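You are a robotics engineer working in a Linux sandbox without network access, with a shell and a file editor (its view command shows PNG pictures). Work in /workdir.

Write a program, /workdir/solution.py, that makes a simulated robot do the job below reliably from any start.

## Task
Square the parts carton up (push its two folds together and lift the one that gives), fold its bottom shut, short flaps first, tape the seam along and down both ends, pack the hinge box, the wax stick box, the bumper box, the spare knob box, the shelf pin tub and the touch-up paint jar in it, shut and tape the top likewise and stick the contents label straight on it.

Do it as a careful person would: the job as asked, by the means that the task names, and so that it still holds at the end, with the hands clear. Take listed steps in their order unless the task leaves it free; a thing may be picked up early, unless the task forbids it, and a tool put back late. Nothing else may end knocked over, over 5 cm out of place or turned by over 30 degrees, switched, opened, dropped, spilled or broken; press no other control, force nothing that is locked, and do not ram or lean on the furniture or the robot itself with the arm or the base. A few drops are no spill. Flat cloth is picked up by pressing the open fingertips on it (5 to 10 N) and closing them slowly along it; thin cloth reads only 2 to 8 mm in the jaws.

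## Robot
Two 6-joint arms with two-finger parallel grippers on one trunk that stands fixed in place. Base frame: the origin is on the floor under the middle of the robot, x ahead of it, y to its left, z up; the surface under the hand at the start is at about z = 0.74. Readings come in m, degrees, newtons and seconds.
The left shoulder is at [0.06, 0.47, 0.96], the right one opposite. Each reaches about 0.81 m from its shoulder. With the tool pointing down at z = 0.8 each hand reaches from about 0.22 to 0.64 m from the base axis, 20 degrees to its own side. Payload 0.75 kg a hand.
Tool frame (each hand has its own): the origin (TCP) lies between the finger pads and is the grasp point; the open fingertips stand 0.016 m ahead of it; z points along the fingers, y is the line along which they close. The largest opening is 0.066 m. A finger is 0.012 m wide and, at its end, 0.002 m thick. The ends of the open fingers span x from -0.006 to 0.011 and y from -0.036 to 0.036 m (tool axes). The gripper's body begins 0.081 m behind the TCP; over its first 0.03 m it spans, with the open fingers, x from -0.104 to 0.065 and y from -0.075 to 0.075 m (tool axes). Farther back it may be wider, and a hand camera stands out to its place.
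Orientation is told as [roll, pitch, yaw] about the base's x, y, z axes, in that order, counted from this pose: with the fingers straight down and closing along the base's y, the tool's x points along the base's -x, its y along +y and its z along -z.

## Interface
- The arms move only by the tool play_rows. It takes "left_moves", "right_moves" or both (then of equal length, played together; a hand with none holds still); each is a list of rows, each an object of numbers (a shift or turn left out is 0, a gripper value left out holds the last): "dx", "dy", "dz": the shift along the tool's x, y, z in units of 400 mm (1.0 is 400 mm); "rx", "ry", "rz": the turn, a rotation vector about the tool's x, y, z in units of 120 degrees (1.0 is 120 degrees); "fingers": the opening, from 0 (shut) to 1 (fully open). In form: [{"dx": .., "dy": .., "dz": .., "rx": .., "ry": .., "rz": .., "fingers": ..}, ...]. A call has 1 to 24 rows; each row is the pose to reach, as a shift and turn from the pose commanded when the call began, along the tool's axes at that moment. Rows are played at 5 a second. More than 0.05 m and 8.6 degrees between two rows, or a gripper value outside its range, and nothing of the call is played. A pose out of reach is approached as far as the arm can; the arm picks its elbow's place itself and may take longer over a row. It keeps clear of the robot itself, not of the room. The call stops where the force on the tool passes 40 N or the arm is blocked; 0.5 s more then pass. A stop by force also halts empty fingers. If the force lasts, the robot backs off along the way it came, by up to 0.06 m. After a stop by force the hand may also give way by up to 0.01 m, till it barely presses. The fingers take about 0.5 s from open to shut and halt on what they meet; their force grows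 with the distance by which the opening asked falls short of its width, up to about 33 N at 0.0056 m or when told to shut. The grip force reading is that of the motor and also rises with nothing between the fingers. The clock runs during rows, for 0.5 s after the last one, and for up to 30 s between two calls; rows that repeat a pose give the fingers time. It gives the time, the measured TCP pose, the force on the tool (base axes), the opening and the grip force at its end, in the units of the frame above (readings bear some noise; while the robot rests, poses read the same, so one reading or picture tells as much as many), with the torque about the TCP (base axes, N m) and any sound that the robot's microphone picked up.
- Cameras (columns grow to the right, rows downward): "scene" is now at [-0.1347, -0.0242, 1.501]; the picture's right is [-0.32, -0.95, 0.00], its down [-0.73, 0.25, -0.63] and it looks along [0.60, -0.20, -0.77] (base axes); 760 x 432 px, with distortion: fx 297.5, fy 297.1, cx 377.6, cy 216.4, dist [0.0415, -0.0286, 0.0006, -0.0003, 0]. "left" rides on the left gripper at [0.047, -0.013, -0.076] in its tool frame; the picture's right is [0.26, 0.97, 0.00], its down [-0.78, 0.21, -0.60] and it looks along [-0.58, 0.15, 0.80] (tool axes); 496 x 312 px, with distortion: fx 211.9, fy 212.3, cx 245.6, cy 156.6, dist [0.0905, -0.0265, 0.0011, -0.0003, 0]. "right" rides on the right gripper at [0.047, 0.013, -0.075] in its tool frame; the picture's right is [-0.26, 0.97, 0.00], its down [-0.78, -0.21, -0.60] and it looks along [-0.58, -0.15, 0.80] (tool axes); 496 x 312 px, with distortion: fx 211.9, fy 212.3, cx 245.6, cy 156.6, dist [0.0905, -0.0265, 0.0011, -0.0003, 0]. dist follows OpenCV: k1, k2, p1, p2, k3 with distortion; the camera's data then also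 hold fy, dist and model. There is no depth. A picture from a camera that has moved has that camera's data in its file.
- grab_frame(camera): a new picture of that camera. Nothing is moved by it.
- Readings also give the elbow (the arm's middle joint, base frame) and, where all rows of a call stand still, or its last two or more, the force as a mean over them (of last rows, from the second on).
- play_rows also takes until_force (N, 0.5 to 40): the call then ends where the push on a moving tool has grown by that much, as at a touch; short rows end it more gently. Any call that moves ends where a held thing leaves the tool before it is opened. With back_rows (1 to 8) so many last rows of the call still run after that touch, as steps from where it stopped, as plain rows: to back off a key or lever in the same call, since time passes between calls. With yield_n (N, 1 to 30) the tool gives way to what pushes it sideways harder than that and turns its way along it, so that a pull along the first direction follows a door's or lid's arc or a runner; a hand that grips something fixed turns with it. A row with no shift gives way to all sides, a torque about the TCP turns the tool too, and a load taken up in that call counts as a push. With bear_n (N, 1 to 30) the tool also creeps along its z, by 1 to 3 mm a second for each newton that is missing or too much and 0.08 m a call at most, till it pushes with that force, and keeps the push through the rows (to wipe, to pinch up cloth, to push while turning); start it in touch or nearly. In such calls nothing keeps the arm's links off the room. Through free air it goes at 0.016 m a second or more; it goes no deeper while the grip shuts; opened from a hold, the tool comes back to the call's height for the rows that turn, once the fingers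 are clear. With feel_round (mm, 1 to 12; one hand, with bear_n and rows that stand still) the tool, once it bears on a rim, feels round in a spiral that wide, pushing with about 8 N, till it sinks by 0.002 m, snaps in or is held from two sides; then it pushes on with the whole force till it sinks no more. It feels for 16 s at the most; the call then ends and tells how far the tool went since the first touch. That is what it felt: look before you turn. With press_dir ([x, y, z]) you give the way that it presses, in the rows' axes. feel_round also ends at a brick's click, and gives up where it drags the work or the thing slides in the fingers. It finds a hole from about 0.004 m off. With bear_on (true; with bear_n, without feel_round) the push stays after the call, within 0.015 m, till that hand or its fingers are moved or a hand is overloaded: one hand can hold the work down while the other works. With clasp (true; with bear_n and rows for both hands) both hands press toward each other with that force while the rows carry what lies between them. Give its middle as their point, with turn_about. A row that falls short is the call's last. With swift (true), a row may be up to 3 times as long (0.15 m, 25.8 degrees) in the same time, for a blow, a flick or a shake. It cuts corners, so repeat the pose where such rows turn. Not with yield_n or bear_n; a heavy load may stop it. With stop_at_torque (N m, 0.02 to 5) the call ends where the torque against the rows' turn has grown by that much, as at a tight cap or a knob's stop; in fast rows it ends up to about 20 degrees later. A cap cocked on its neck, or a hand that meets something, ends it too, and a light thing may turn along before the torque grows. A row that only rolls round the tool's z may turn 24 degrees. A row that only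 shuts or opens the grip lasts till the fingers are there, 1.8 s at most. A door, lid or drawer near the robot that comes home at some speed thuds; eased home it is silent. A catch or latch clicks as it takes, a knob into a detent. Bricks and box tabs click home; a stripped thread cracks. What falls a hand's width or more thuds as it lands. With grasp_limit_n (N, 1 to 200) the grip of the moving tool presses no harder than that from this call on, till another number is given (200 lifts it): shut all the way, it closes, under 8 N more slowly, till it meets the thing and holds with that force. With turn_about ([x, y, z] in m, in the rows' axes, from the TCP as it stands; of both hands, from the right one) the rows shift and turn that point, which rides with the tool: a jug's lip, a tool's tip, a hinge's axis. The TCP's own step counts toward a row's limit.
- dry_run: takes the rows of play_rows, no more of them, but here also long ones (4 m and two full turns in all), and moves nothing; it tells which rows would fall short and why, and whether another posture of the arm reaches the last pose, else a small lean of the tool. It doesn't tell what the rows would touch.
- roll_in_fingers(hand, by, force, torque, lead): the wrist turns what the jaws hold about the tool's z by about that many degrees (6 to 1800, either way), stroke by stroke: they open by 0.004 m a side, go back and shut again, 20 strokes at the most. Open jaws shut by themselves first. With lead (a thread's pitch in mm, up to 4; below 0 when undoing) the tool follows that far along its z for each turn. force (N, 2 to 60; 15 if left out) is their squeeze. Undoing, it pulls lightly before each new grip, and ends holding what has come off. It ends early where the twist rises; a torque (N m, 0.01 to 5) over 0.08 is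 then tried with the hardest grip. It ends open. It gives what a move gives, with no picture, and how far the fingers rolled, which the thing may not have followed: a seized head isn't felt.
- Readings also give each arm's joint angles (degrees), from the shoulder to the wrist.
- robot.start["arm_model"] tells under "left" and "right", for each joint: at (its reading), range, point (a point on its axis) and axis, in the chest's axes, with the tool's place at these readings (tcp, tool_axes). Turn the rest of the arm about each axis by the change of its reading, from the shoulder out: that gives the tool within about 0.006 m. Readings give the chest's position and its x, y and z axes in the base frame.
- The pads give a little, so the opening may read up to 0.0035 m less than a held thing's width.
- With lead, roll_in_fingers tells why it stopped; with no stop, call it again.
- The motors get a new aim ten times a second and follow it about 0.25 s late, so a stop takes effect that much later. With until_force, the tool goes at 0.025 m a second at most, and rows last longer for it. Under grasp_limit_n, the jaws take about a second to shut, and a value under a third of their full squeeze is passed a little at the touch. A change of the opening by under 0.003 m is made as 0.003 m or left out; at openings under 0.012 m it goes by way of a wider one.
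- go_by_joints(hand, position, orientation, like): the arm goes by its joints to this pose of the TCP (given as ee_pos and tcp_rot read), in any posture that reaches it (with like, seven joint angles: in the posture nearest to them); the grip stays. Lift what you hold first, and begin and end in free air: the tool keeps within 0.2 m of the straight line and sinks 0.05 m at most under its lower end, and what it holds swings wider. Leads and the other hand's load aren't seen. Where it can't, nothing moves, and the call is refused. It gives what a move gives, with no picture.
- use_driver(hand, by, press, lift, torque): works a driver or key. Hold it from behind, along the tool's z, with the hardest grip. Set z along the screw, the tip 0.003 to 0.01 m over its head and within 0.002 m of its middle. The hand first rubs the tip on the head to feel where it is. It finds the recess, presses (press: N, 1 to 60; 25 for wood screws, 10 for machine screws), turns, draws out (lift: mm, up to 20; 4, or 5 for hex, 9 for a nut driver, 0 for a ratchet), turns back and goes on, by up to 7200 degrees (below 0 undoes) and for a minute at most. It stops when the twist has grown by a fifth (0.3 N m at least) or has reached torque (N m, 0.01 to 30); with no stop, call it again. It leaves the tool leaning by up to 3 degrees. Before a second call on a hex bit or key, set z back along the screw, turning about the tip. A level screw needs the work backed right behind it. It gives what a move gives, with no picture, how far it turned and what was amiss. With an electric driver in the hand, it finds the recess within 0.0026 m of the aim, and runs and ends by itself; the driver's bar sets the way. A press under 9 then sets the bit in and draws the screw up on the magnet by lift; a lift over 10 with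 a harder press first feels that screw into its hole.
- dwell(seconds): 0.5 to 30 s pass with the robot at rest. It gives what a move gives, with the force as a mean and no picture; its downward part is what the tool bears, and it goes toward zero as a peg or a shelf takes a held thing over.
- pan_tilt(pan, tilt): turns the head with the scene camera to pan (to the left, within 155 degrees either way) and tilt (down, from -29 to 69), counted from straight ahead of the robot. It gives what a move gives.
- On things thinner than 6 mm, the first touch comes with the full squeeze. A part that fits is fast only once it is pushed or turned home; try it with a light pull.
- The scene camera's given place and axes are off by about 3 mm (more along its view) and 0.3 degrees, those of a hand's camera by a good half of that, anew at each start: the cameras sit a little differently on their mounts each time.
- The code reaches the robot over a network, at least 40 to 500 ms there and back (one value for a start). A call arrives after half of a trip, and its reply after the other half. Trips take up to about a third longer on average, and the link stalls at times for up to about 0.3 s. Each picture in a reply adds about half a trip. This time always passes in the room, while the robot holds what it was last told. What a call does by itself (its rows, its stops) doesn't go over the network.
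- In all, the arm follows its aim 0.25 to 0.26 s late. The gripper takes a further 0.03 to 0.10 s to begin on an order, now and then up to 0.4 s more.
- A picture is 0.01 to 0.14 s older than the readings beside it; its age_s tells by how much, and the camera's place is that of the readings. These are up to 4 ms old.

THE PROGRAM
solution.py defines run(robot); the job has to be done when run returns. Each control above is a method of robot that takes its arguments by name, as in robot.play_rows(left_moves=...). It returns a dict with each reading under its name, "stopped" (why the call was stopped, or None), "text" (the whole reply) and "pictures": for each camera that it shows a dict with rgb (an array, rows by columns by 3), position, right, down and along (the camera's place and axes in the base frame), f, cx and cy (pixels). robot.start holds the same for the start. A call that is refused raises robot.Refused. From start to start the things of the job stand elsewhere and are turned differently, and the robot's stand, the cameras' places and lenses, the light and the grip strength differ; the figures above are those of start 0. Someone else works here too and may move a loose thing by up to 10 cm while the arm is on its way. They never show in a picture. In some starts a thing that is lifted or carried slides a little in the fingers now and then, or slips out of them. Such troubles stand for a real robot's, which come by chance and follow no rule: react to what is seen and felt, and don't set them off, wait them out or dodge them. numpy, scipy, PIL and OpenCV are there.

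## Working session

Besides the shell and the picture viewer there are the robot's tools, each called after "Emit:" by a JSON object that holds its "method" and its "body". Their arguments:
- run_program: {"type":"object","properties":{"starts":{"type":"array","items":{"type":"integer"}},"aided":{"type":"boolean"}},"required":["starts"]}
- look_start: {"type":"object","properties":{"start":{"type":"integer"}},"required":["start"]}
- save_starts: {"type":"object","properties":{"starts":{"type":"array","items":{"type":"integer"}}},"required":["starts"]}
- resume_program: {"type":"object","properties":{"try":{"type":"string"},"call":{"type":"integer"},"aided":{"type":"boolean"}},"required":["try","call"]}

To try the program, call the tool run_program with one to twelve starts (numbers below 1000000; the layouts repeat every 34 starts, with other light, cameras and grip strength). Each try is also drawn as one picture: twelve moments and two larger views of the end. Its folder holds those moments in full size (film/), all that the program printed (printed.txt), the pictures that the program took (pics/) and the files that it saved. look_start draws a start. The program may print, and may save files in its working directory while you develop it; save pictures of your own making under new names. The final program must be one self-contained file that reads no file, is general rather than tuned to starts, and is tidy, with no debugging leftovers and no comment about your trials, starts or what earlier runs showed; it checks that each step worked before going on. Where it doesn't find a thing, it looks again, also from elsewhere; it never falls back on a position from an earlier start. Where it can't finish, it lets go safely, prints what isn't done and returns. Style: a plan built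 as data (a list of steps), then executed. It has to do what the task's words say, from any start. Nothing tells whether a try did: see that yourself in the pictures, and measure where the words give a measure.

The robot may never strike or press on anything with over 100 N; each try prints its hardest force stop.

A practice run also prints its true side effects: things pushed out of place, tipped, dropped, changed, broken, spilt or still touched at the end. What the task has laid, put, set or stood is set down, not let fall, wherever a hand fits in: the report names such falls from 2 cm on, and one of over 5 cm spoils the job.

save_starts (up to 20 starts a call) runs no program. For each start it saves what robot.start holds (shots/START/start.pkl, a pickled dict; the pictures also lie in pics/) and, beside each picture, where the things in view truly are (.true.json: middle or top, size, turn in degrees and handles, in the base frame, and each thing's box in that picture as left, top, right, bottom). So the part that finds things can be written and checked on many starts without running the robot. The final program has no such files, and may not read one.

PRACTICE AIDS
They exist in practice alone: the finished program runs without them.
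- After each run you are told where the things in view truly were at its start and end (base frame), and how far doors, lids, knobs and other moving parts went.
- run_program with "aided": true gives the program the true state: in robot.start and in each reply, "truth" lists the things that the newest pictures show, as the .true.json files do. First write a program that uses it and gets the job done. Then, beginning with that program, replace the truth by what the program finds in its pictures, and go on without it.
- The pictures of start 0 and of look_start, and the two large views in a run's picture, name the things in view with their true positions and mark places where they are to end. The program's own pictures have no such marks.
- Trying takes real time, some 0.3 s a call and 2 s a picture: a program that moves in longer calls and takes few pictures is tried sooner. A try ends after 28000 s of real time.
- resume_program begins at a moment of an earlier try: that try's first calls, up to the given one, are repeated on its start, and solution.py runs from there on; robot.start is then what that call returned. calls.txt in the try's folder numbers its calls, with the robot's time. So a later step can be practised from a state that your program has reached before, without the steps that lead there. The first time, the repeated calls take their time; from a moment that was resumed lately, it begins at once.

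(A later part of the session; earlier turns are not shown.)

View /tmp/a.png

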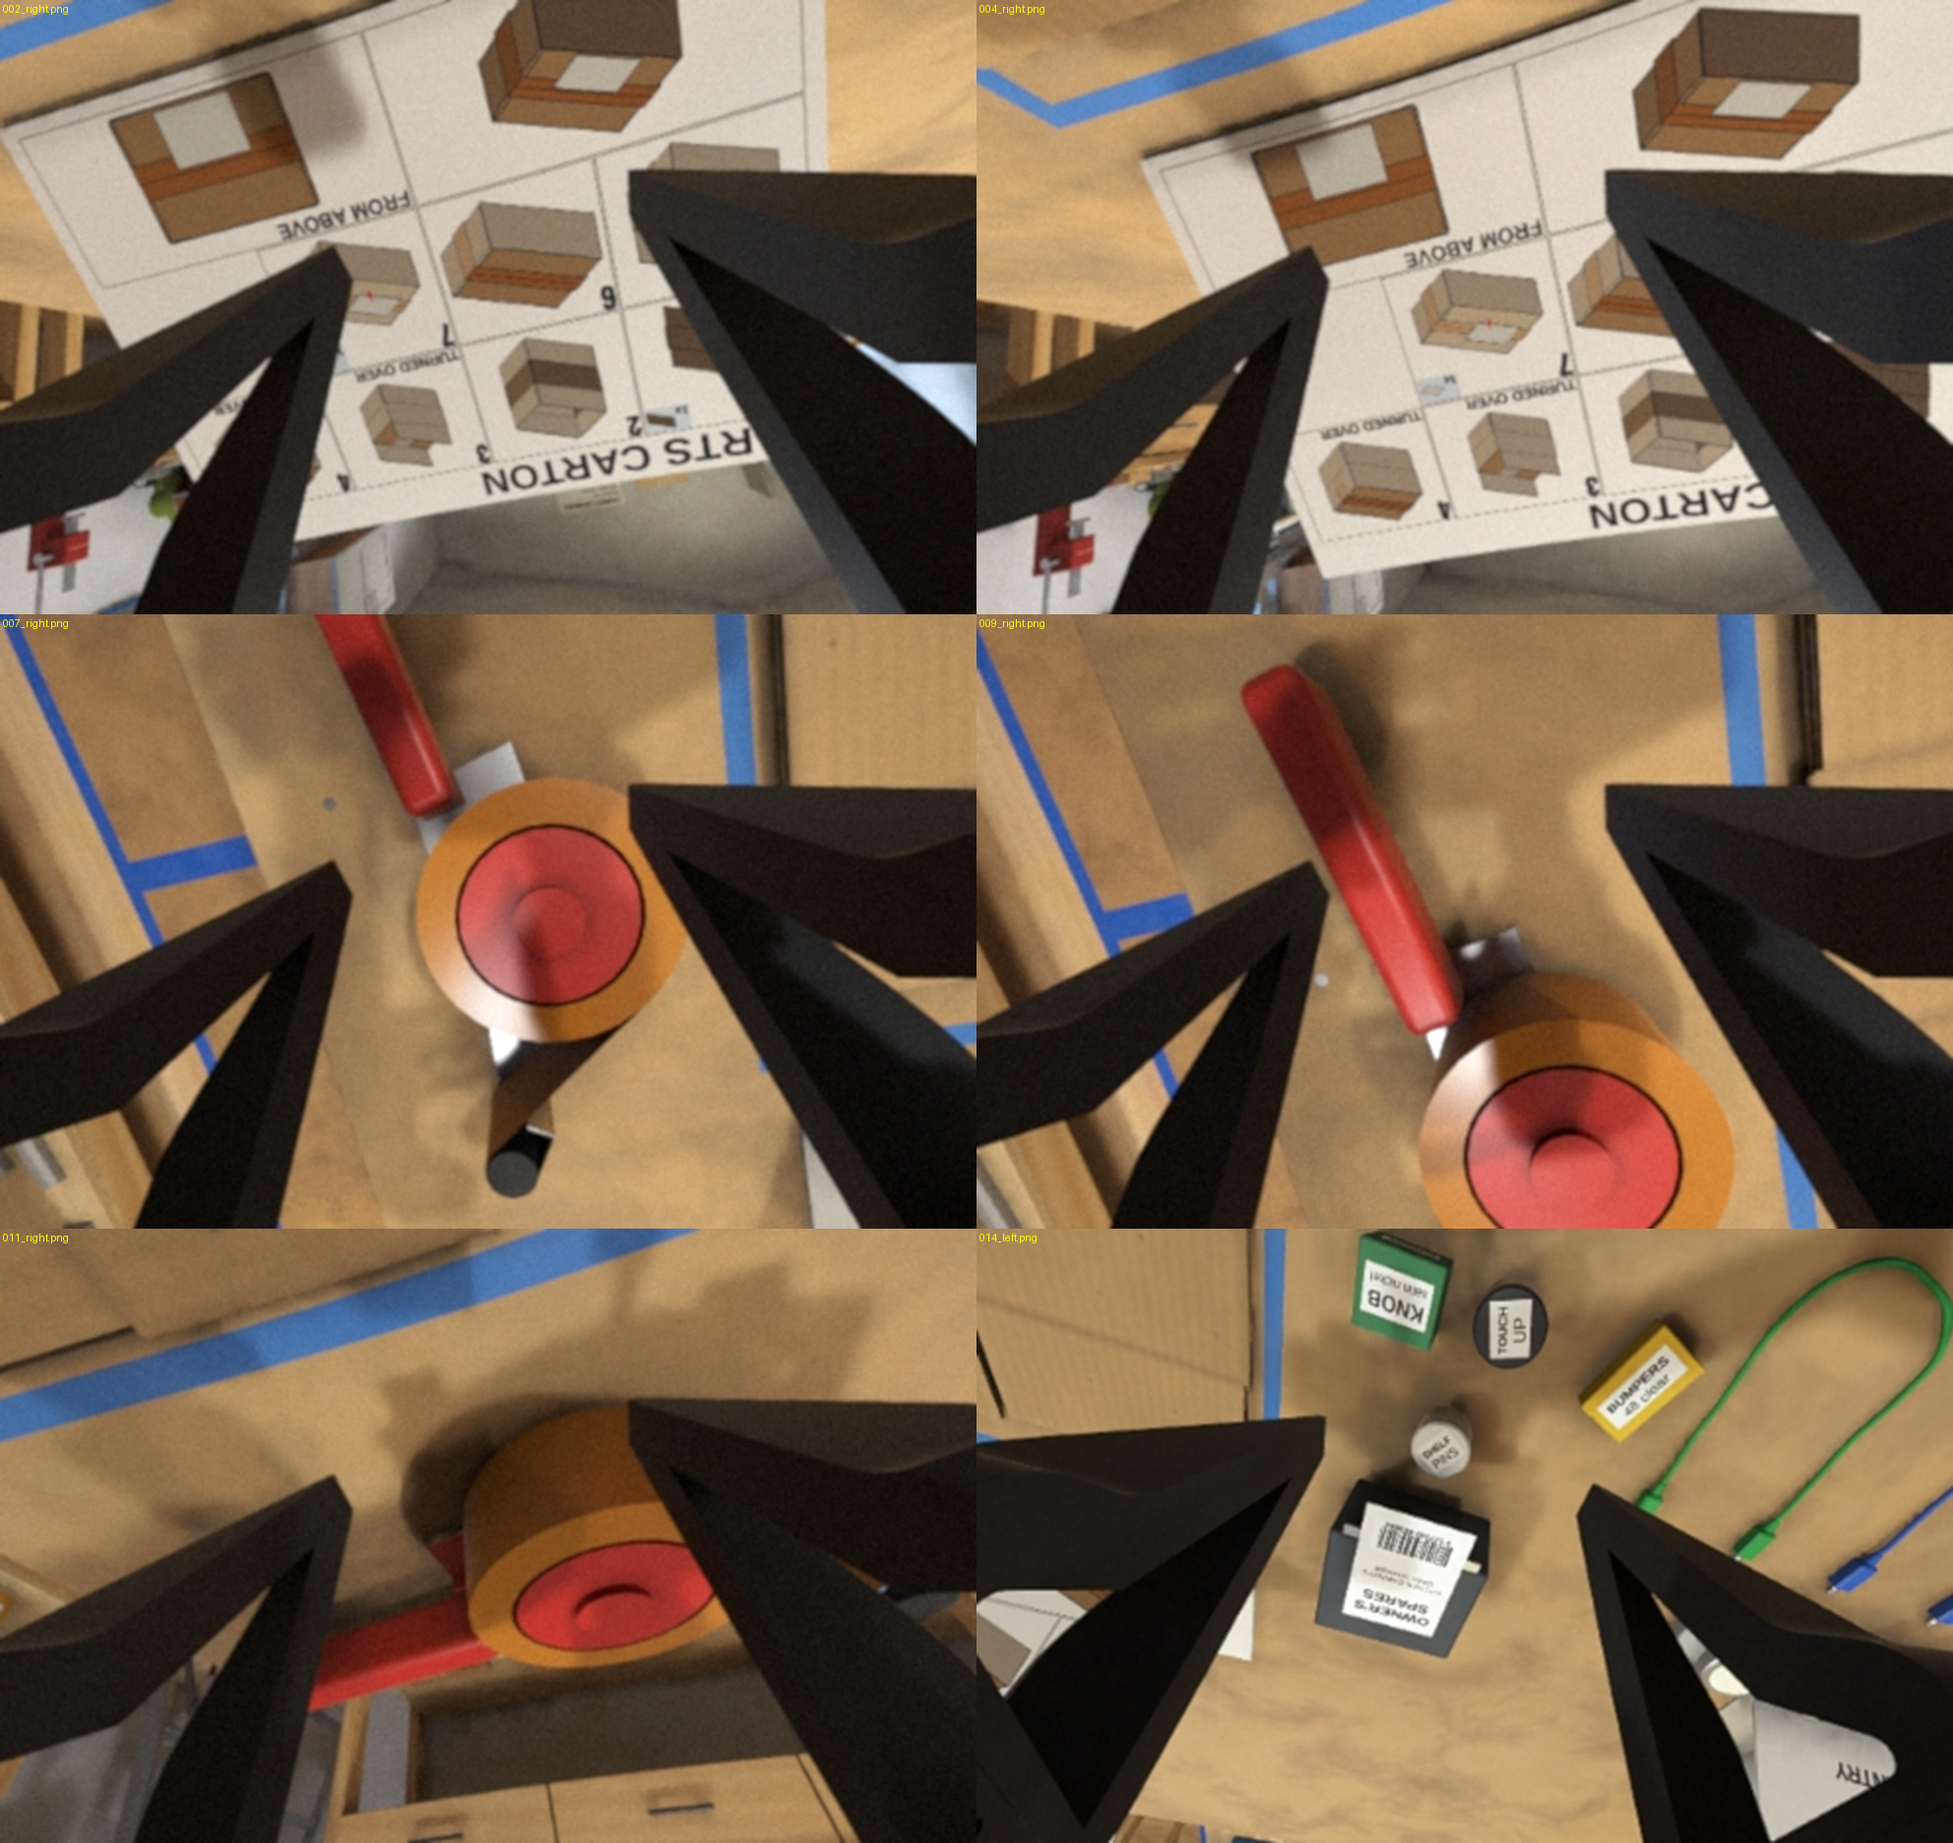

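View /workdir/runs/002_start0/film.png

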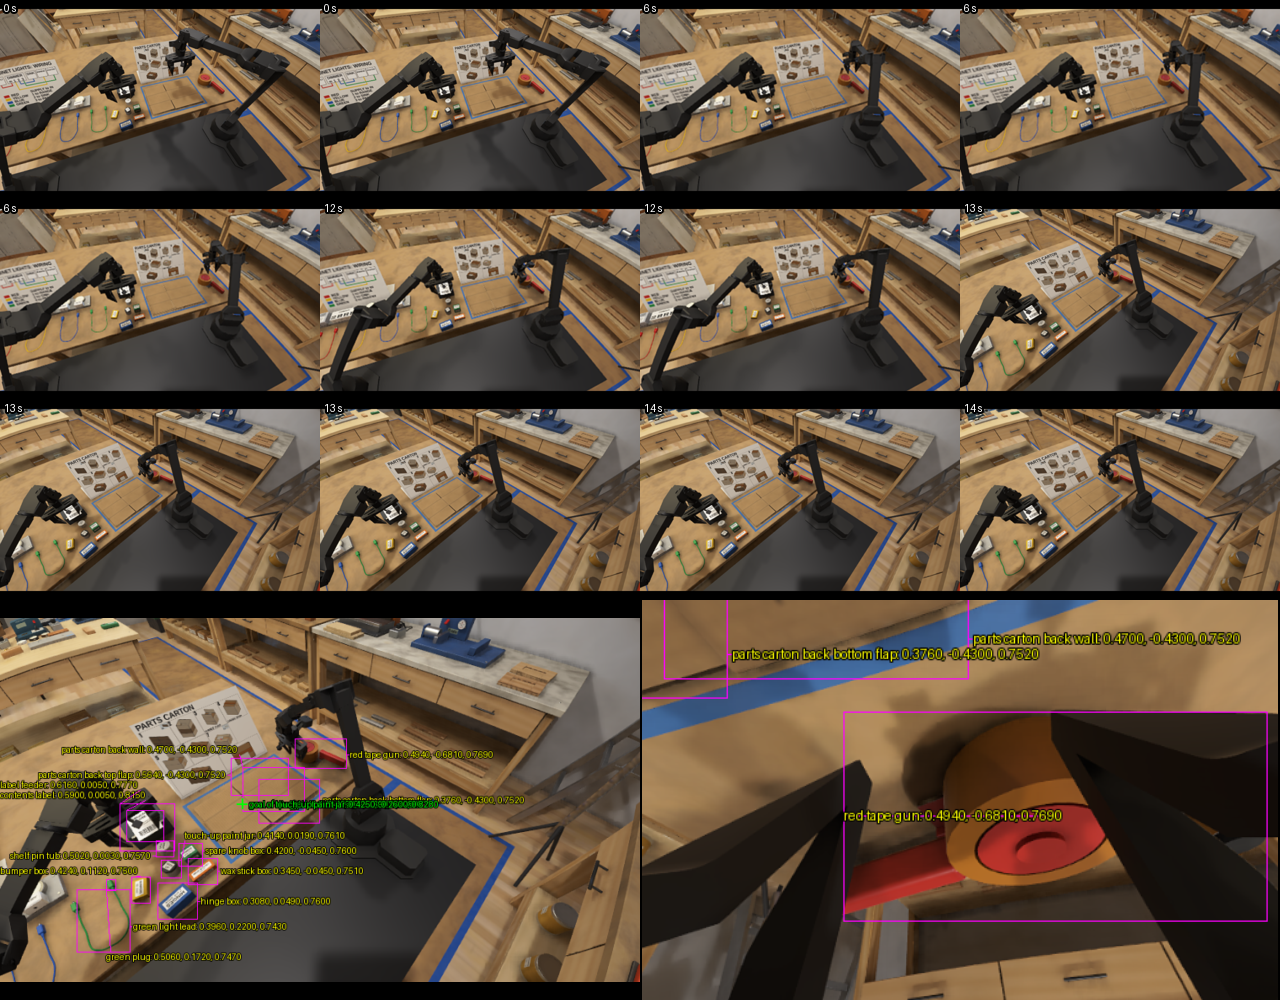

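```bash
cd /workdir; tail -1 runs/002_start0/printed.txt | cut -c1-900; grep -n "^\['stopped" runs/002_start0/printed.txt | head -1 | cut -c380-; python3 - <<'E'
import pickle,numpy as np
np.set_printoptions(precision=4,suppress=True,linewidth=150)
from scipy.spatial.transform import Rotation as Rot
for s in range(4):
  d=pickle.load(open(f'shots/{s}/start.pkl','rb'))
  for h in('left','right'):
    m=d['arm_model'][h]
    P=np.array(m['point']);A=np.array(m['axis']);q=np.array(m['at']);t=np.array(m['tcp']);T=np.array(m['tool_axes'])
    # zero config
    for j in range(7):
        if j==2: continue
        R=Rot.from_rotvec(-A[j]/np.linalg.norm(A[j])*np.radians(q[j])).as_matrix()
        for k in range(j+1,7): P[k]=P[j]+R@(P[k]-P[j]);A[k]=R@A[k]
        t=P[j]+R@(t-P[j]);T=T@R.T
    if s==0: print(P,A,t,T,sep='\n')
    else: print(P[3],P[5],t)
  print(d['pictures']['scene']['position'],d['pictures']['scene']['f'],d['pictures']['scene']['rgb'].shape,d['pictures']['left']['f'],d['pictures']['left']['rgb'].shape,d['head pan, tilt'],d['chest position'])
for s in range(20):
  d=pickle.load(open(f'shots/{s}/start.pkl','rb'))
  o=[]
  for h in ('left','right'):
    R=Rot.from_euler('xyz',d[h+'_tcp_rot'],degrees=True).as_matrix()@np.diag([-1.,1,-1]);p=d['pictures'][h]
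    o+= [R.T@(p['position']-d[h+'_ee_pos']),R.T@p['along']]
  p=d['pictures']['scene']
  print(s,p['position'],p['f'],*o[:2],d['pictures']['left']['f'])
E
```

```text
{'stopped': None, 'text': 'left hand would fall short: row 1 (row 1: the arm is stretched; short by 0.398 m and 0.0 degrees; no clear posture reaches the last pose from here)', 'left hand would fall short': 'row 1 (row 1: the arm is stretched; short by 0.398 m and 0.0 degrees; no clear posture reaches the last pose from here)', 'truth': [{'name': 'parts carton', 'centre': [0.47, -0.26, 0.742], 'size': [0.24, 0.101, 0.004], 'yaw': -90.0, 'tilt': 0, 'foot_top_z': [0.74, 0.743]}, {'name': 'hinge box', 'centre': [0.308, 0.049, 0.76], 'size': [0.078, 0.044, 0.04], 'yaw': 97.0, 'tilt': 0, 'foot_top_z': [0.74, 0.78]}, {'name': 'parts carton inside', 'top': [0.425, -0.26, 0.828], 'size': [0.228, 0.158], 'yaw': -90.0}, {'name': 'wax stick box', 'centre': [0.345, -0.045, 0.751], 'size': [0.075, 0.032, 0.022], 'yaw': -89.0, 'tilt': 0, 'foot_top_z': [0.74, 0.762]}, {'name': 'bumper box', 'centre': [
t position', 'chest axes', 'head pan, tilt', 'truth', 'pictures'] []
[[ 0.06    0.47   -0.0481]
 [ 0.06    0.47    0.    ]
 [ 0.06    0.47    0.    ]
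 [ 0.1195  0.47    0.3   ]
 [ 0.1196  0.47    0.5   ]
 [ 0.1196  0.47    0.6   ]
 [ 0.1196  0.47    0.7047]]
[[ 0.      0.     -1.    ]
 [ 0.0001  1.      0.    ]
 [ 0.      0.      0.    ]
 [ 0.0001  1.      0.    ]
 [ 0.0001 -0.     -1.    ]
 [ 0.0001  0.9999 -0.    ]
 [ 0.0001 -0.     -1.    ]]
[0.1194 0.4699 0.7997]
[[ 1.     -0.001   0.0009]
 [ 0.001   1.     -0.    ]
 [-0.0009  0.      1.    ]]
[[ 0.06   -0.47   -0.048 ]
 [ 0.06   -0.47    0.    ]
 [ 0.06   -0.47    0.    ]
 [ 0.1195 -0.47    0.3   ]
 [ 0.1196 -0.47    0.5001]
 [ 0.1195 -0.47    0.6001]
 [ 0.1195 -0.47    0.7048]]
[[ 0.      0.      1.    ]
 [-0.      1.      0.    ]
 [ 0.      0.      0.    ]
 [-0.      1.     -0.    ]
 [ 0.      0.      1.    ]
 [ 0.      1.      0.    ]
 [ 0.0001 -0.0001  1.    ]]
[ 0.1195 -0.47    0.7998]
[[ 1.      0.0009  0.0007]
 [-0.0008  1.      0.0001]
 [-0.0007 -0.0001  1.    ]]
[-0.1347 -0.0242  1.501 ] 297.5 (432, 760, 3) 211.9 (312, 496, 3) [-18.5, 50.8] [-0.0002, 0.0001, 0.96]
[0.1196 0.47   0.3   ] [0.1195 0.47   0.5999] [0.1194 0.47   0.7997]
[ 0.1196 -0.47    0.3   ] [ 0.1196 -0.47    0.6   ] [ 0.1195 -0.47    0.7997]
[-0.1303  0.0051  1.502 ] 307.4 (432, 760, 3) 211.9 (312, 496, 3) [3.8, 50.1] [0.0001, -0.0, 0.9599]
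[0.1195 0.47   0.3   ] [0.1196 0.47   0.6   ] [0.1195 0.47   0.7997]
[ 0.1195 -0.47    0.3   ] [ 0.1195 -0.47    0.6   ] [ 0.1194 -0.47    0.7997]
[-0.128  -0.0067  1.5056] 317.5 (432, 760, 3) 211.9 (312, 496, 3) [-4.9, 47.5] [-0.0, -0.0002, 0.96]
[0.1196 0.47   0.3   ] [0.1195 0.47   0.6   ] [0.1194 0.47   0.7997]
[ 0.1196 -0.47    0.3   ] [ 0.1196 -0.47    0.6   ] [ 0.1195 -0.47    0.7998]
[-0.1297  0.0136  1.5044] 298.1 (432, 760, 3) 211.9 (312, 496, 3) [9.9, 48.3] [0.0001, -0.0001, 0.9601]
0 [-0.1347 -0.0242  1.501 ] 297.5 [ 0.0469 -0.012  -0.0758] [-0.5756  0.1531  0.8033] 211.9
1 [-0.1303  0.0051  1.502 ] 307.4 [ 0.0465 -0.0123 -0.0761] [-0.5771  0.1536  0.8021] 211.9
2 [-0.128  -0.0067  1.5056] 317.5 [ 0.0463 -0.0124 -0.0759] [-0.5782  0.1528  0.8014] 211.9
3 [-0.1297  0.0136  1.5044] 298.1 [ 0.0476 -0.0117 -0.0761] [-0.5774  0.1513  0.8023] 211.9
4 [-0.1254  0.0017  1.5095] 298.8 [ 0.0464 -0.0122 -0.0758] [-0.5765  0.1523  0.8028] 211.9
5 [-0.1316 -0.0217  1.4983] 296.0 [ 0.0476 -0.0128 -0.0761] [-0.5761  0.1535  0.8028] 211.9
6 [-0.1351 -0.017   1.4979] 363.5 [ 0.0471 -0.0134 -0.0761] [-0.5778  0.1512  0.8021] 211.9
7 [-0.1372 -0.0198  1.4958] 296.7 [ 0.0471 -0.0119 -0.0758] [-0.5774  0.1538  0.8018] 211.9
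8 [-0.137  -0.0377  1.506 ] 300.9 [ 0.047  -0.013  -0.0757] [-0.5765  0.1529  0.8027] 211.9
9 [-0.1368  0.014   1.495 ] 308.1 [ 0.0479 -0.0127 -0.0758] [-0.5765  0.152   0.8028] 211.9
10 [-0.129  -0.0153  1.5059] 347.7 [ 0.0467 -0.0123 -0.0759] [-0.5768  0.1524  0.8025] 211.9
11 [-0.1402  0.0115  1.4907] 315.6 [ 0.0475 -0.012  -0.0759] [-0.5766  0.1541  0.8024] 211.9
12 [-0.1259  0.0046  1.5089] 350.1 [ 0.0469 -0.0116 -0.076 ] [-0.5765  0.1526  0.8027] 211.9
13 [-0.1293 -0.0132  1.5048] 304.1 [ 0.0476 -0.0122 -0.0757] [-0.5776  0.1537  0.8017] 211.9
14 [-0.1253  0.0087  1.5106] 315.4 [ 0.0464 -0.0125 -0.0761] [-0.5766  0.1514  0.8028] 211.9
15 [-0.1273 -0.0214  1.5113] 299.9 [ 0.0468 -0.0128 -0.0758] [-0.578   0.152   0.8018] 211.9
16 [-0.1331 -0.0358  1.5104] 299.0 [ 0.0475 -0.012  -0.0756] [-0.5765  0.1533  0.8025] 211.9
17 [-0.1375 -0.015   1.4944] 297.9 [ 0.0463 -0.0121 -0.0759] [-0.5765  0.153   0.8026] 211.9
18 [-0.1414 -0.0389  1.5011] 316.2 [ 0.0475 -0.0128 -0.0758] [-0.5766  0.1522  0.8027] 211.9
19 [-0.1346  0.0231  1.5001] 299.6 [ 0.0464 -0.0125 -0.0762] [-0.5764  0.1509  0.8031] 211.9
```

```bash
cd /workdir; mkdir -p src; cat > src/core.py <<'E'
import numpy as np
from scipy.spatial.transform import Rotation, Slerp

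np.set_printoptions(precision=4, suppress=True, linewidth=170)
DOWN = np.diag([-1.0, 1.0, -1.0])
SHOULDER = {"left": np.array([0.06, 0.47, 0.96]), "right": np.array([0.06, -0.47, 0.96])}
X, Y, Z = np.eye(3)
UPPER = np.hypot(0.0595, 0.3); UPPER_LEAN = np.arctan2(0.0595, 0.3); FORE = 0.3; HAND = 0.1997
LIMITS = np.radians([[-175, 175], [-104, 70], [2, 178], [-175, 175], [-105, 126], [-175, 175]])

def vec(*a): return np.array(a, float)
def unit(v): return np.asarray(v, float) / np.linalg.norm(v)
def rot(axis, deg): return Rotation.from_rotvec(unit(axis) * np.radians(deg)).as_matrix()
def rpy(r): return Rotation.from_euler("xyz", r, degrees=True).as_matrix() @ DOWN
def to_rpy(R): return Rotation.from_matrix(R @ DOWN.T).as_euler("xyz", degrees=True)
def rotvec(R): return Rotation.from_matrix(R).as_rotvec(degrees=True)
def frame(z, y):
    z = unit(z); y = unit(y - np.dot(y, z) * z)
    return np.column_stack([np.cross(y, z), y, z])
def Rz(a): c, s = np.cos(a), np.sin(a); return np.array([[c, -s, 0], [s, c, 0], [0, 0, 1]])
def Ry(a): c, s = np.cos(a), np.sin(a); return np.array([[c, 0, s], [0, 1, 0], [-s, 0, c]])

def joints_of(hand, reading):
    q = np.radians(np.delete(reading, 2))
    if hand == "left": q[[0, 3, 5]] *= -1
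    return q

def fk(hand, q, full=False):
    R = Rz(q[0]) @ Ry(q[1]); e = SHOULDER[hand] + R @ vec(0.0595, 0, 0.3)
    R = R @ Ry(q[2]); w = e + FORE * R[:, 2]
    R = R @ Rz(q[3]) @ Ry(q[4]) @ Rz(q[5]); p = w + HAND * R[:, 2]
    return (p, R, e, w) if full else (p, R)

def ik(hand, p, R, near=None):
    w = p - HAND * R[:, 2] - SHOULDER[hand]
    d = np.linalg.norm(w)
    c = (d * d - UPPER ** 2 - FORE ** 2) / (2 * UPPER * FORE)
    if abs(c) > 1: return None
    bend = np.arccos(c)
    q0 = np.arctan2(w[1], w[0])
    q1 = np.arctan2(np.hypot(w[0], w[1]), w[2]) - np.arctan2(FORE * np.sin(bend), UPPER + FORE * np.cos(bend)) - UPPER_LEAN
    q2 = bend + UPPER_LEAN
    W = (Rz(q0) @ Ry(q1 + q2)).T @ R
    q4 = np.arccos(np.clip(W[2, 2], -1, 1)); q3 = np.arctan2(W[1, 2], W[0, 2]); q5 = np.arctan2(W[2, 1], -W[2, 0])
    wrap = lambda a: (a + np.pi) % (2 * np.pi) - np.pi
    sols = [vec(q0, q1, q2, q3, q4, q5), vec(q0, q1, q2, wrap(q3 + np.pi), -q4, wrap(q5 + np.pi))]
    if near is None: return sols[0]
    return min(sols, key=lambda s: np.abs(s - near).sum())

class Rig:
    def __init__(self, robot):
        self.robot = robot; self.last = robot.start; self.calls = 0
        self.cmd = {h: self.pose(h) for h in SHOULDER}
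        self.truth = {}
        self.take(robot.start)
    def take(self, r):
        if "left_ee_pos" in r: self.last = r
        for t in r.get("truth", []) or []: self.truth[t["name"].replace("parts carton ", "")] = t
        return r
    def call(self, name, **kw):
        self.calls += 1
        return self.take(getattr(self.robot, name)(**kw))
    def pose(self, h): return np.array(self.last[h + "_ee_pos"]), rpy(self.last[h + "_tcp_rot"])
    def q(self, h): return joints_of(h, self.last[h + "_joint angles"])
    def force(self, h): return np.array(self.last[h + "_contact_force"])
    def look(self, cam): return self.call("grab_frame", camera=cam)["pictures"][cam]
    def play(self, paths, **kw):
        """paths: hand -> list of (p, R, fingers or None), one a row"""
        n = len(next(iter(paths.values())))
        for a in range(0, n, 24):
            args = {}
            for h, path in paths.items():
                p0, R0 = self.cmd[h]; rows = []
                for p, R, f in path[a:a + 24]:
                    d = R0.T @ (p - p0) / 0.4; t = rotvec(R0.T @ R) / 120
                    row = dict(zip(("dx", "dy", "dz", "rx", "ry", "rz"), map(float, [*d, *t])))
                    if f is not None: row["fingers"] = float(f)
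                    rows.append(row)
                args[h + "_moves"] = rows
            r = self.call("play_rows", **args, **kw)
            for h, path in paths.items():
                self.cmd[h] = self.pose(h) if r["stopped"] else path[a:a + 24][-1][:2]
            if r["stopped"]: break
        return r
    def line(self, a, b, n, f=None):
        t = rotvec(a[1].T @ b[1])
        return [(a[0] + (b[0] - a[0]) * k / n, a[1] @ Rotation.from_rotvec(t * k / n, degrees=True).as_matrix(), f) for k in range(1, n + 1)]
    def steps(self, a, b, step, turn=8.0):
        return max(1, int(np.ceil(max(np.linalg.norm(b[0] - a[0]) / step, np.linalg.norm(rotvec(a[1].T @ b[1])) / turn))))
    def go(self, h, p=None, R=None, f=None, step=0.04, turn=8.0, hold=0, **kw):
        b = (self.cmd[h][0] if p is None else np.array(p, float), self.cmd[h][1] if R is None else R)
        path = self.line(self.cmd[h], b, self.steps(self.cmd[h], b, step, turn), f)
        return self.play({h: path + path[-1:] * hold}, **kw)
    def by(self, h, d, **kw): return self.go(h, self.cmd[h][0] + np.array(d, float), **kw)
    def go2(self, left, right, f=(None, None), step=0.04, turn=8.0, hold=0, **kw):
        T = {"left": left, "right": right}
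        n = max(self.steps(self.cmd[h], T[h], step, turn) for h in T)
        paths = {h: self.line(self.cmd[h], T[h], n, g) for h, g in zip(T, f)}
        return self.play({h: P + P[-1:] * hold for h, P in paths.items()}, **kw)
    def show(self, h, tag=""):
        p, R = self.pose(h); qc = ik(h, *self.cmd[h], near=self.q(h))
        dq = None if qc is None else np.degrees(self.q(h) - qc).round(1)
        print(f"#{self.calls} {tag} {h[0]} p{p} e{((p - self.cmd[h][0]) * 1000).round(0)} dq{dq} F{self.force(h)} o{self.last[h + '_opening']} g{self.last[h + '_grip_force']}", self.last["stopped"] or "", self.last.get("sound", ""))
E
cat > solution.py <<'E'
import os,sys,pickle
print(os.getcwd(), os.listdir('.'), os.path.exists('/workdir/src/core.py'))
exec(open('/workdir/src/core.py').read())
def run(robot):
    g=Rig(robot)
    T=g.truth['hinge box']
    h='left'
    R=rpy([0,0,T['yaw']-180]); c=np.array(T['centre'])
    g.go(h,c+vec(0,0,0.12),R); g.show(h)
    g.go(h,c+vec(0,0,0.012),R,step=0.02); g.show(h)
    g.look('left')
    g.go(h,f=0,hold=4); g.show(h); print(g.truth['hinge box'])
    g.by(h,[0,0,0.15]); g.show(h); print(g.truth['hinge box'])
    rng=np.random.default_rng(0); log=[]
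    for i in range(60):
        while True:
            p=vec(rng.uniform(0.3,0.5),rng.uniform(-0.15,0.3),rng.uniform(0.9,1.0))
            az=np.arctan2(p[1]-0.47,p[0]-0.06)
            R=Rz(az)@rpy([rng.uniform(-30,30),rng.uniform(-60,10),0])@Rz(np.radians(rng.uniform(-60,60)))
            q=ik(h,p,R)
            if q is not None and q[2]>0.5 and q[4]>0.4 and q[4]<2.1: break
        g.go(h,p,R); 
        log.append((g.cmd[h],g.last,g.truth['hinge box']))
        if i<12: g.show(h); print(g.truth['hinge box'])
    pickle.dump(log,open('log.pkl','wb'))
E
```

```text
(no output)
```

Emit:
{"method": "run_program", "body": {"starts": [0], "aided": true}}

```text
start 0: the program ran to its end; ended at 135 s after 65 calls; force stops 0; side effects: spares hinges is still touched; picture: runs/003_start0/film.png
truly, at the start (base frame, m): hinge box middle [0.308, 0.049, 0.76], turned 97.0 degrees; parts carton inside top [0.425, -0.26, 0.828], turned -90.0 degrees; wax stick box middle [0.345, -0.045, 0.751], turned -89.0 degrees; bumper box middle [0.424, 0.112, 0.75], turned 159.0 degrees; spare knob box middle [0.42, -0.045, 0.76], turned -89.0 degrees; shelf pin tub middle [0.502, 0.003, 0.757], turned 146.0 degrees; touch-up paint jar middle [0.414, 0.019, 0.761], turned -159.0 degrees; contents label middle [0.59, 0.005, 0.815], turned -90.0 degrees; parts carton front bottom flap middle [0.376, -0.26, 0.742], turned to 0.0 degrees (shut 90.0, open 0.0); parts carton left bottom flap middle [0.38, -0.225, 0.749], turned to 0.0 degrees (shut 90.0, open 0.0); parts carton back bottom flap middle [0.376, -0.43, 0.752], turned to 0.0 degrees (shut 90.0, open 0.0); parts carton left wall middle [0.47, -0.225, 0.749], turned to 2.0 degrees (shut 90.0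, open 0.0); parts carton back wall middle [0.47, -0.43, 0.752], turned to 178.0 degrees (shut 90.0, open 0.0); parts carton left top flap middle [0.56, -0.225, 0.749], turned to 0.0 degrees (shut 90.0, open 0.0); parts carton front top flap middle [0.564, -0.26, 0.742], turned to 0.0 degrees (shut 90.0, open 0.0); parts carton back top flap middle [0.564, -0.43, 0.752], turned to 0.0 degrees (shut 90.0, open 0.0)
truly, at the end (base frame, m): parts carton middle [0.47, -0.26, 0.742], turned -90.0 degrees; hinge box middle [0.386, 0.206, 0.911], turned 176.0 degrees; parts carton inside top [0.425, -0.26, 0.828], turned -90.0 degrees; wax stick box middle [0.345, -0.045, 0.751], turned -89.0 degrees; bumper box middle [0.424, 0.112, 0.75], turned 159.0 degrees; spare knob box middle [0.42, -0.045, 0.76], turned -89.0 degrees; shelf pin tub middle [0.502, 0.003, 0.757], turned 146.0 degrees; touch-up paint jar middle [0.414, 0.019, 0.761], turned -159.0 degrees; contents label middle [0.59, 0.005, 0.815], turned -90.0 degrees; green light lead middle [0.396, 0.22, 0.743]; green plug middle [0.506, 0.172, 0.747], turned -90.0 degrees; blue plug middle [0.506, 0.357, 0.747], turned -90.0 degrees; blue light lead middle [0.396, 0.405, 0.743]; blue plug middle [0.506, 0.453, 0.747], turned -90.0 degrees; parts carton front bottom flap middle [0.376, -0.26, 0.742], turned to 0.0 degrees (shut 90.0, open 0.0); parts carton left bottom flap middle [0.38, -0.225, 0.749], turned to 0.0 degrees (shut 90.0, open 0.0)
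truly, parts that move: parts carton front bottom flap turns from 90 (shut) to 0 (open) degrees: 0 at the start, 0 to 0 on the way, 0 at the end; parts carton left bottom flap turns from 90 (shut) to 0 (open) degrees: 0 at the start, 0 to 0 on the way, 0 at the end; parts carton back bottom flap turns from 90 (shut) to 0 (open) degrees: 0 at the start, 0 to 0 on the way, 0 at the end; parts carton left wall turns from 90 (shut) to 0 (open) degrees: 2 at the start, 2 to 2 on the way, 2 at the end; parts carton back wall turns from 90 (shut) to 0 (open) degrees: 178 at the start, 178 to 178 on the way, 178 at the end; parts carton left top flap turns from 90 (shut) to 0 (open) degrees: 0 at the start, 0 to 0 on the way, 0 at the end; parts carton front top flap turns from 90 (shut) to 0 (open) degrees: 0 at the start, 0 to 0 on the way, 0 at the end; parts carton back top flap turns from 90 (shut) to 0 (open) degrees: 0 at the start, 0 to 0 on the way, 0 at the end
[ 0.2 -1.   1.3 -1.1 -0.5  0. ] F[-9.3 18.5 -6.5] o0.044 g32.8  
{'name': 'hinge box', 'centre': [0.42, 0.029, 0.983], 'size': [0.078, 0.044, 0.04], 'yaw': 113.0, 'tilt': 29, 'foot_top_z': [0.953, 1.013]}
#9  l p[0.4356 0.0259 0.8916] e[ -2.   1. -22.] dq[-0.1  2.4 -0.5 -0.5  0.6  0.7] F[  9.6 -14.9  -3.4] o0.044 g32.4  
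{'name': 'hinge box', 'centre': [0.428, 0.02, 0.872], 'size': [0.078, 0.044, 0.04], 'yaw': 154.0, 'tilt': 23, 'foot_top_z': [0.838, 0.906]}
#10  l p[0.3959 0.2481 0.9884] e[-1. -2. -5.] dq[-0.3  0.7  0.  -0.2  0.1 -0. ] F[ 9.3 -4.9 -2. ] o0.044 g33.1  
{'name': 'hinge box', 'centre': [0.388, 0.241, 0.971], 'size': [0.078, 0.044, 0.04], 'yaw': 169.0, 'tilt': 22, 'foot_top_z': [0.937, 1.006]}
#11  l p[0.4161 0.0051 0.9452] e[-3.  3.  6.] dq[ 0.1 -1.3  0.8 -1.1  0.1  0.6] F[-4.5 11.  -1.9] o0.044 g32.5  
{'name': 'hinge box', 'centre': [0.413, 0.0, 0.925], 'size': [0.078, 0.044, 0.04], 'yaw': 112.0, 'tilt': 45, 'foot_top_z': [0.879, 0.971]}
#12  l p[0.3195 0.2213 0.9709] e[ 3. -3. -8.] dq[-0.2  1.5 -0.3 -0.1 -0.7  0.5] F[ 8.3 -6.4 -1.7] o0.044 g32.8  
{'name': 'hinge box', 'centre': [0.303, 0.211, 0.955], 'size': [0.078, 0.044, 0.04], 'yaw': -172.0, 'tilt': 19, 'foot_top_z': [0.922, 0.988]}
#13  l p[ 0.3644 -0.0754  0.9469] e[-3.  7.  2.] dq[ 0.1 -1.6  2.  -0.6 -0.1  0.1] F[-4.8 12.1 -2.1] o0.044 g33.0  
{'name': 'hinge box', 'centre': [0.353, -0.093, 0.929], 'size': [0.078, 0.044, 0.04], 'yaw': -172.0, 'tilt': 45, 'foot_top_z': [0.884, 0.974]}
#14  l p[ 0.3787 -0.06    0.9112] e[-2.  1.  2.] dq[-0.2 -0.5  0.5  0.3 -0.1 -0.4] F[-3.2  5.1 -0.7] o0.044 g32.6  
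{'name': 'hinge box', 'centre': [0.378, -0.066, 0.895], 'size': [0.078, 0.044, 0.04], 'yaw': 97.0, 'tilt': 39, 'foot_top_z': [0.852, 0.939]}
#15  l p[0.34   0.2722 0.9311] e[ 0. -2. -5.] dq[ 0.   1.1  0.  -0.9 -0.2  0.6] F[ 8.7 -4.4 -4.6] o0.044 g32.4  
{'name': 'hinge box', 'centre': [0.34, 0.275, 0.909], 'size': [0.078, 0.044, 0.04], 'yaw': 92.0, 'tilt': 25, 'foot_top_z': [0.874, 0.945]}
#16  l p[0.3845 0.2815 0.9471] e[-4.  2. -3.] dq[ 0.8 -0.1  0.7 -1.9  0.4  1.6] F[-5.6  3.6 -3.6] o0.044 g33.0  
{'name': 'hinge box', 'centre': [0.388, 0.286, 0.93], 'size': [0.078, 0.044, 0.04], 'yaw': 90.0, 'tilt': 17, 'foot_top_z': [0.898, 0.961]}
#17  l p[0.4899 0.0581 0.9755] e[ 0.  1. -0.] dq[ 0.3 -0.1  0.1 -0.8  0.1  0.6] F[-11.1  10.5  -4.8] o0.044 g32.2  
{'name': 'hinge box', 'centre': [0.49, 0.058, 0.958], 'size': [0.078, 0.044, 0.04], 'yaw': 100.0, 'tilt': 22, 'foot_top_z': [0.923, 0.993]}
```

```bash
cd /workdir; head -8 runs/003_start0/printed.txt | cut -c1-250; ls runs/003_start0; cat > ana1.py <<'E'
import pickle,sys
exec(open('/workdir/src/core.py').read())
from scipy.optimize import least_squares
L=pickle.load(open(sys.argv[1],'rb'));h='left'
Q=np.array([joints_of(h,l[1][h+'_joint angles']) for l in L]);C=np.array([l[2]['centre'] for l in L]);Y_=np.array([l[2]['yaw'] for l in L]);TI=np.array([l[2]['tilt'] for l in L])
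print('fk err',np.abs(np.array([fk(h,q)[0]-l[1][h+'_ee_pos'] for q,l in zip(Q,L)])).max(0))
print('pose err',np.abs(np.array([rotvec(fk(h,q)[1].T@rpy(l[1][h+'_tcp_rot'])) for q,l in zip(Q,L)])).max(0))
QC=np.array([ik(h,*l[0],near=q) for l,q in zip(L,Q)])
dq=np.degrees(Q-QC); print('dq mean',dq.mean(0),'std',dq.std(0))
def jac(q):
    p,R=fk(h,q);J=np.zeros((6,6))
    for j in range(6):
        d=np.zeros(6);d[j]=1e-5;p2,R2=fk(h,q+d);J[:3,j]=(p2-p)/1e-5;J[3:,j]=np.radians(rotvec(R2@R.T))/1e-5
    return J
tau=np.array([jac(q).T@np.r_[l[1][h+'_contact_force'],l[1][h+'_ft_torque']] for q,l in zip(Q,L)])
for j in range(6):
    A=np.c_[np.radians(dq[:,j]),np.ones(len(L))];x=np.linalg.lstsq(A,tau[:,j],rcond=None)[0];print(j,'kp',x,'res',(tau[:,j]-A@x).std(),'tau range',tau[:,j].min(),tau[:,j].max())
def grav(q):
    out=np.zeros(6)
    def U(q):
        p,R,e,w=fk(h,q,True);return 9.81*(0.8*e[2]*0.7+0.7*(e[2]+w[2])/2+0.9*(w[2]+0.08*R[2,2]))
    for j in range(6):
        d=np.zeros(6);d[j]=1e-5;out[j]=-(U(q+d)-U(q))/1e-5
    return out
G=np.array([grav(q) for q in Q])
MV=np.sign(np.diff(np.vstack([Q[:1],Q]),axis=0))
def res(x,mode):
    r=[]
    for q,c,g,y,ti,mv in zip(Q,C,G,Y_,TI,MV):
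        d=np.zeros(6)
        if mode>=1: d=d+x[6:12]
        if mode>=2: d=d+x[12:18]*g
        if mode>=3: d=d+x[18:24]*np.tanh(g/0.1)
        if mode>=4: d=d+x[24:30]*mv
        p,R=fk(h,q+np.radians(d));Rb=R@Rotation.from_rotvec(x[3:6],degrees=True).as_matrix()@np.diag([1,-1,-1.])
        yy=np.degrees(np.arctan2(Rb[1,0],Rb[0,0]))
        r+=[*((p+R@x[:3]/1000-c)*1000),((yy-y+90)%180-90),np.degrees(np.arccos(Rb[2,2]))-ti]
    return np.r_[r,x[6:]*0.05]
for mode in range(5):
    s=least_squares(res,np.zeros(30),args=(mode,));print(mode,res(s.x,mode)[:-24].reshape(-1,5).std(0));print(s.x.reshape(5,6)[:mode+1])
E
python3 ana1.py runs/003_start0/log.pkl
```

```text
/workdir/runs/003_start0 ['.link', 'solution.py', 'printed.txt', 'pics'] True
#1  l p[0.307  0.0492 0.8825] e[-1.  0.  2.] dq[-0.1 -0.5  0.4  0.1 -0.2 -0.2] F[ 3.5 -6.5  1.8] o0.0659 g0.1  
#2  l p[0.3093 0.0443 0.7801] e[ 1. -5.  8.] dq[-0.1 -0.7 -0.6 -0.   0.5 -0.1] F[ 1.5 -2.   3.1] o0.0659 g0.0  
#4  l p[0.3099 0.0443 0.7795] e[ 2. -5.  7.] dq[-0.  -0.7 -0.5 -0.1  0.1  0.1] F[ 2.6 -4.9 10.8] o0.044 g33.1  
{'name': 'hinge box', 'centre': [0.304, 0.048, 0.76], 'size': [0.078, 0.044, 0.04], 'yaw': 97.0, 'tilt': 0, 'foot_top_z': [0.74, 0.78]}
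#5  l p[0.3069 0.0548 0.9051] e[ -1.   6. -17.] dq[ 0.2  1.1  1.5 -0.1 -0.7  0.3] F[-1.  -1.3 -7.5] o0.044 g32.7  
{'name': 'hinge box', 'centre': [0.3, 0.058, 0.886], 'size': [0.078, 0.044, 0.04], 'yaw': 97.0, 'tilt': 3, 'foot_top_z': [0.864, 0.908]}
#6  l p[0.4176 0.1774 0.954 ] e[-4. -1. -0.] dq[-0.2 -0.8  1.  -0.7 -0.8  0.2] F[-7.3  8.  -2.5] o0.044 g32.8  
calls.txt
film
film.png
log.pkl
pics
printed.txt
solution.py
fk err [0.0007 0.0006 0.0009]
pose err [0.1047 0.1645 0.1881]
dq mean [ 0.0847  0.1553  0.3554 -0.6189 -0.0023  0.337 ] std [0.2262 1.1605 0.7694 0.5411 0.4967 0.5054]
0 kp [59.9412 -0.0445] res 1.014099418618376 tau range -3.3115560038669405 2.4203667564016076
1 kp [-10.3974   1.2809] res 0.9469679144172318 tau range -1.310498818383212 3.3650345118059346
2 kp [187.4511  -0.2734] res 2.1178255102155177 tau range -4.1406353466564285 5.159880715085802
3 kp [7.1097 0.0115] res 0.30797522405572914 tau range -0.7643965452913392 0.5045559322147117
4 kp [-113.6855    0.4044] res 2.251509876438231 tau range -3.842470228187855 4.233477137899951
5 kp [ 0.6013 -0.0044] res 0.03873224123336827 tau range -0.091066009753329 0.07587337200134911
0 [4.6913 2.9798 2.8522 0.9329 1.1457]
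[[12.1513 -5.6356 17.0959  0.635   2.5015 -1.0621]]
1 [1.1932 1.5805 1.5997 0.7102 0.5075]
[[14.5188 -0.4861 16.0534  0.2796  3.645  -1.3772]
 [-0.5237 -0.5688  1.3494 -0.475  -2.8194 -0.0119]]
2 [1.105  1.5542 1.1936 0.7212 0.4587]
[[14.4982 -0.6113 17.7141  0.2921  3.8476 -1.3404]
 [-0.4995 -1.7963  1.9158 -0.5034 -3.07   -0.0046]
 [ 0.      0.1072 -0.048   0.6381 -0.6315  0.    ]]
3 [1.1029 1.5456 1.1888 0.7213 0.4657]
[[14.5121 -0.6225 17.746   0.2934  3.857  -1.3372]
 [-0.4955 -0.9062  0.947  -0.5184 -3.076   0.0071]
 [ 0.      0.1084 -0.0406 -0.1976 -0.4669  0.    ]
 [-0.     -0.9062  0.947   0.2399 -0.0456  0.    ]]
4 [1.1521 1.3509 1.1579 0.7029 0.4675]
[[14.2467 -0.5754 17.6761  0.2599  3.8312 -1.2886]
 [-0.4762 -0.8866  1.0848 -0.5903 -3.0665  0.0041]
 [ 0.      0.1045 -0.1128 -0.4571 -0.5051 -0.    ]
 [-0.     -0.8866  1.0848  0.2659  0.0677 -0.    ]
 [ 0.0591  0.0076 -0.0073 -0.001   0.171  -0.0353]]
```

```bash
cd /workdir; cat > src/dev.py <<'E'
import builtins, pickle, os
_log = open('log.txt', 'w')
def print(*a, **k): builtins.print(*a, **k, file=_log, flush=True)
def carton(g, tag=''):
    T = {t['name'].replace('parts carton ', ''): t for t in g.last.get('truth', [])}
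    s = tag + ' '
    if 'parts carton' in T: t = T['parts carton']; s += f"C{t['centre']} y{t['yaw']} t{t['tilt']} "
    if 'inside' in T: s += f"in{T['inside']['top']} "
    for n, t in T.items():
        if 'now' in t: s += ''.join(w[0] for w in n.split()[:2]) + f"={t['now']:.0f} "
    print(s)
def side(az, down, roll=0):
    """tool pointing along azimuth az, tilted down; roll 0: fingers close horizontally, hand camera below"""
    return rot(Z, az) @ rot(Y, 90 + down) @ rot(Z, roll)
E
cat > hdr.py <<'E'
for _f in ('dev','core'): exec(open(f'/workdir/src/{_f}.py').read())
E
cat hdr.py - > solution.py <<'E'
def run(robot):
    g=Rig(robot)
    # pictures of the right hand from the left camera
    g.go('left',vec(0.40,0.0,0.98),side(-90,50))
    for R in (side(90,0,0),side(90,0,90),side(0,0,0),side(0,0,90),side(0,90,0)):
        p=vec(0.45,-0.2,0.98) if R[1,2]<0.5 else vec(0.42,-0.12,1.0)
        if R[0,2]>0.5: p=vec(0.50,-0.22,0.98)
        g.go('right',p,R); g.show('right'); g.look('left')
    g.go('left',vec(0.35,0.1,1.0),side(-60,70))
    h='right'
    R=side(90,40,90); print(ik(h,vec(0.47,-0.56,0.78),R),R)
    g.go(h,vec(0.47,-0.5,0.95),R)
    tip=lambda R: R@vec(0,0.034*np.sign(-R[2,1]),0.016)
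    g.go(h,vec(0.47,-0.57,0.78)-tip(R),R); g.show(h); g.look(h)
    g.go(h,vec(0.47,-0.57,0.735)-tip(R),R,step=0.01); g.show(h); g.look(h); g.look('scene'); carton(g)
    g.by(h,[0,0.035,0],step=0.01); g.show(h); carton(g); g.look(h)
    for a in (10,20,30,45,60,75,90):
        g.go(h,vec(0.47,-0.38-0.155*np.cos(np.radians(a)),0.74+0.155*np.sin(np.radians(a)))-tip(R),R,step=0.01); g.show(h); carton(g)
        if a in(30,60,90): g.look('scene')
E
```

```text
(no output)
```

Emit:
{"method": "run_program", "body": {"starts": [0], "aided": true}}

```text
start 0: the program ran to its end; ended at 38 s after 30 calls; force stops 0; side effects: none; picture: runs/004_start0/film.png
truly, at the start (base frame, m): hinge box middle [0.308, 0.049, 0.76], turned 97.0 degrees; parts carton inside top [0.425, -0.26, 0.828], turned -90.0 degrees; wax stick box middle [0.345, -0.045, 0.751], turned -89.0 degrees; bumper box middle [0.424, 0.112, 0.75], turned 159.0 degrees; spare knob box middle [0.42, -0.045, 0.76], turned -89.0 degrees; shelf pin tub middle [0.502, 0.003, 0.757], turned 146.0 degrees; touch-up paint jar middle [0.414, 0.019, 0.761], turned -159.0 degrees; contents label middle [0.59, 0.005, 0.815], turned -90.0 degrees; parts carton front bottom flap middle [0.376, -0.26, 0.742], turned to 0.0 degrees (shut 90.0, open 0.0); parts carton left bottom flap middle [0.38, -0.225, 0.749], turned to 0.0 degrees (shut 90.0, open 0.0); parts carton back bottom flap middle [0.376, -0.43, 0.752], turned to 0.0 degrees (shut 90.0, open 0.0); parts carton left wall middle [0.47, -0.225, 0.749], turned to 2.0 degrees (shut 90.0, open 0.0); parts carton back wall middle [0.47, -0.43, 0.752], turned to 178.0 degrees (shut 90.0, open 0.0); parts carton left top flap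 middle [0.56, -0.225, 0.749], turned to 0.0 degrees (shut 90.0, open 0.0); parts carton front top flap middle [0.564, -0.26, 0.742], turned to 0.0 degrees (shut 90.0, open 0.0); parts carton back top flap middle [0.564, -0.43, 0.752], turned to 0.0 degrees (shut 90.0, open 0.0)
truly, at the end (base frame, m): parts carton middle [0.445, -0.232, 0.742], turned -90.0 degrees; hinge box middle [0.308, 0.049, 0.76], turned 97.0 degrees; parts carton inside top [0.401, -0.232, 0.828], turned -90.0 degrees; wax stick box middle [0.345, -0.045, 0.751], turned -89.0 degrees; bumper box middle [0.424, 0.112, 0.75], turned 159.0 degrees; spare knob box middle [0.42, -0.045, 0.76], turned -89.0 degrees; shelf pin tub middle [0.502, 0.003, 0.757], turned 146.0 degrees; touch-up paint jar middle [0.414, 0.019, 0.761], turned -159.0 degrees; contents label middle [0.59, 0.005, 0.815], turned -90.0 degrees; parts carton left wall middle [0.446, -0.197, 0.749], turned to 2.0 degrees (shut 90.0, open 0.0); parts carton left top flap middle [0.536, -0.198, 0.749], turned to 0.0 degrees (shut 90.0, open 0.0); parts carton front top flap middle [0.539, -0.233, 0.742], turned to 0.0 degrees (shut 90.0, open 0.0); parts carton left bottom flap middle [0.356, -0.197, 0.749], turned to 0.0 degrees (shut 90.0, open 0.0); parts carton front bottom flap middle [0.352, -0.232, 0.742], turned to -0.0 degrees (shut 90.0, open 0.0); green light lead middle [0.396, 0.22, 0.743]; parts carton back wall middle [0.444, -0.402, 0.752], turned to 178.0 degrees (shut 90.0, open 0.0)
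truly, parts that move: parts carton front bottom flap turns from 90 (shut) to 0 (open) degrees: 0 at the start, 0 to 0 on the way, -0 at the end; parts carton left bottom flap turns from 90 (shut) to 0 (open) degrees: 0 at the start, 0 to 0 on the way, 0 at the end; parts carton back bottom flap turns from 90 (shut) to 0 (open) degrees: 0 at the start, 0 to 0 on the way, 0 at the end; parts carton left wall turns from 90 (shut) to 0 (open) degrees: 2 at the start, 2 to 2 on the way, 2 at the end; parts carton back wall turns from 90 (shut) to 0 (open) degrees: 178 at the start, 178 to 178 on the way, 178 at the end; parts carton left top flap turns from 90 (shut) to 0 (open) degrees: 0 at the start, 0 to 0 on the way, 0 at the end; parts carton front top flap turns from 90 (shut) to 0 (open) degrees: 0 at the start, 0 to 0 on the way, 0 at the end; parts carton back top flap turns from 90 (shut) to 0 (open) degrees: 0 at the start, 0 to 0.4 on the way, 0.4 at the end
```

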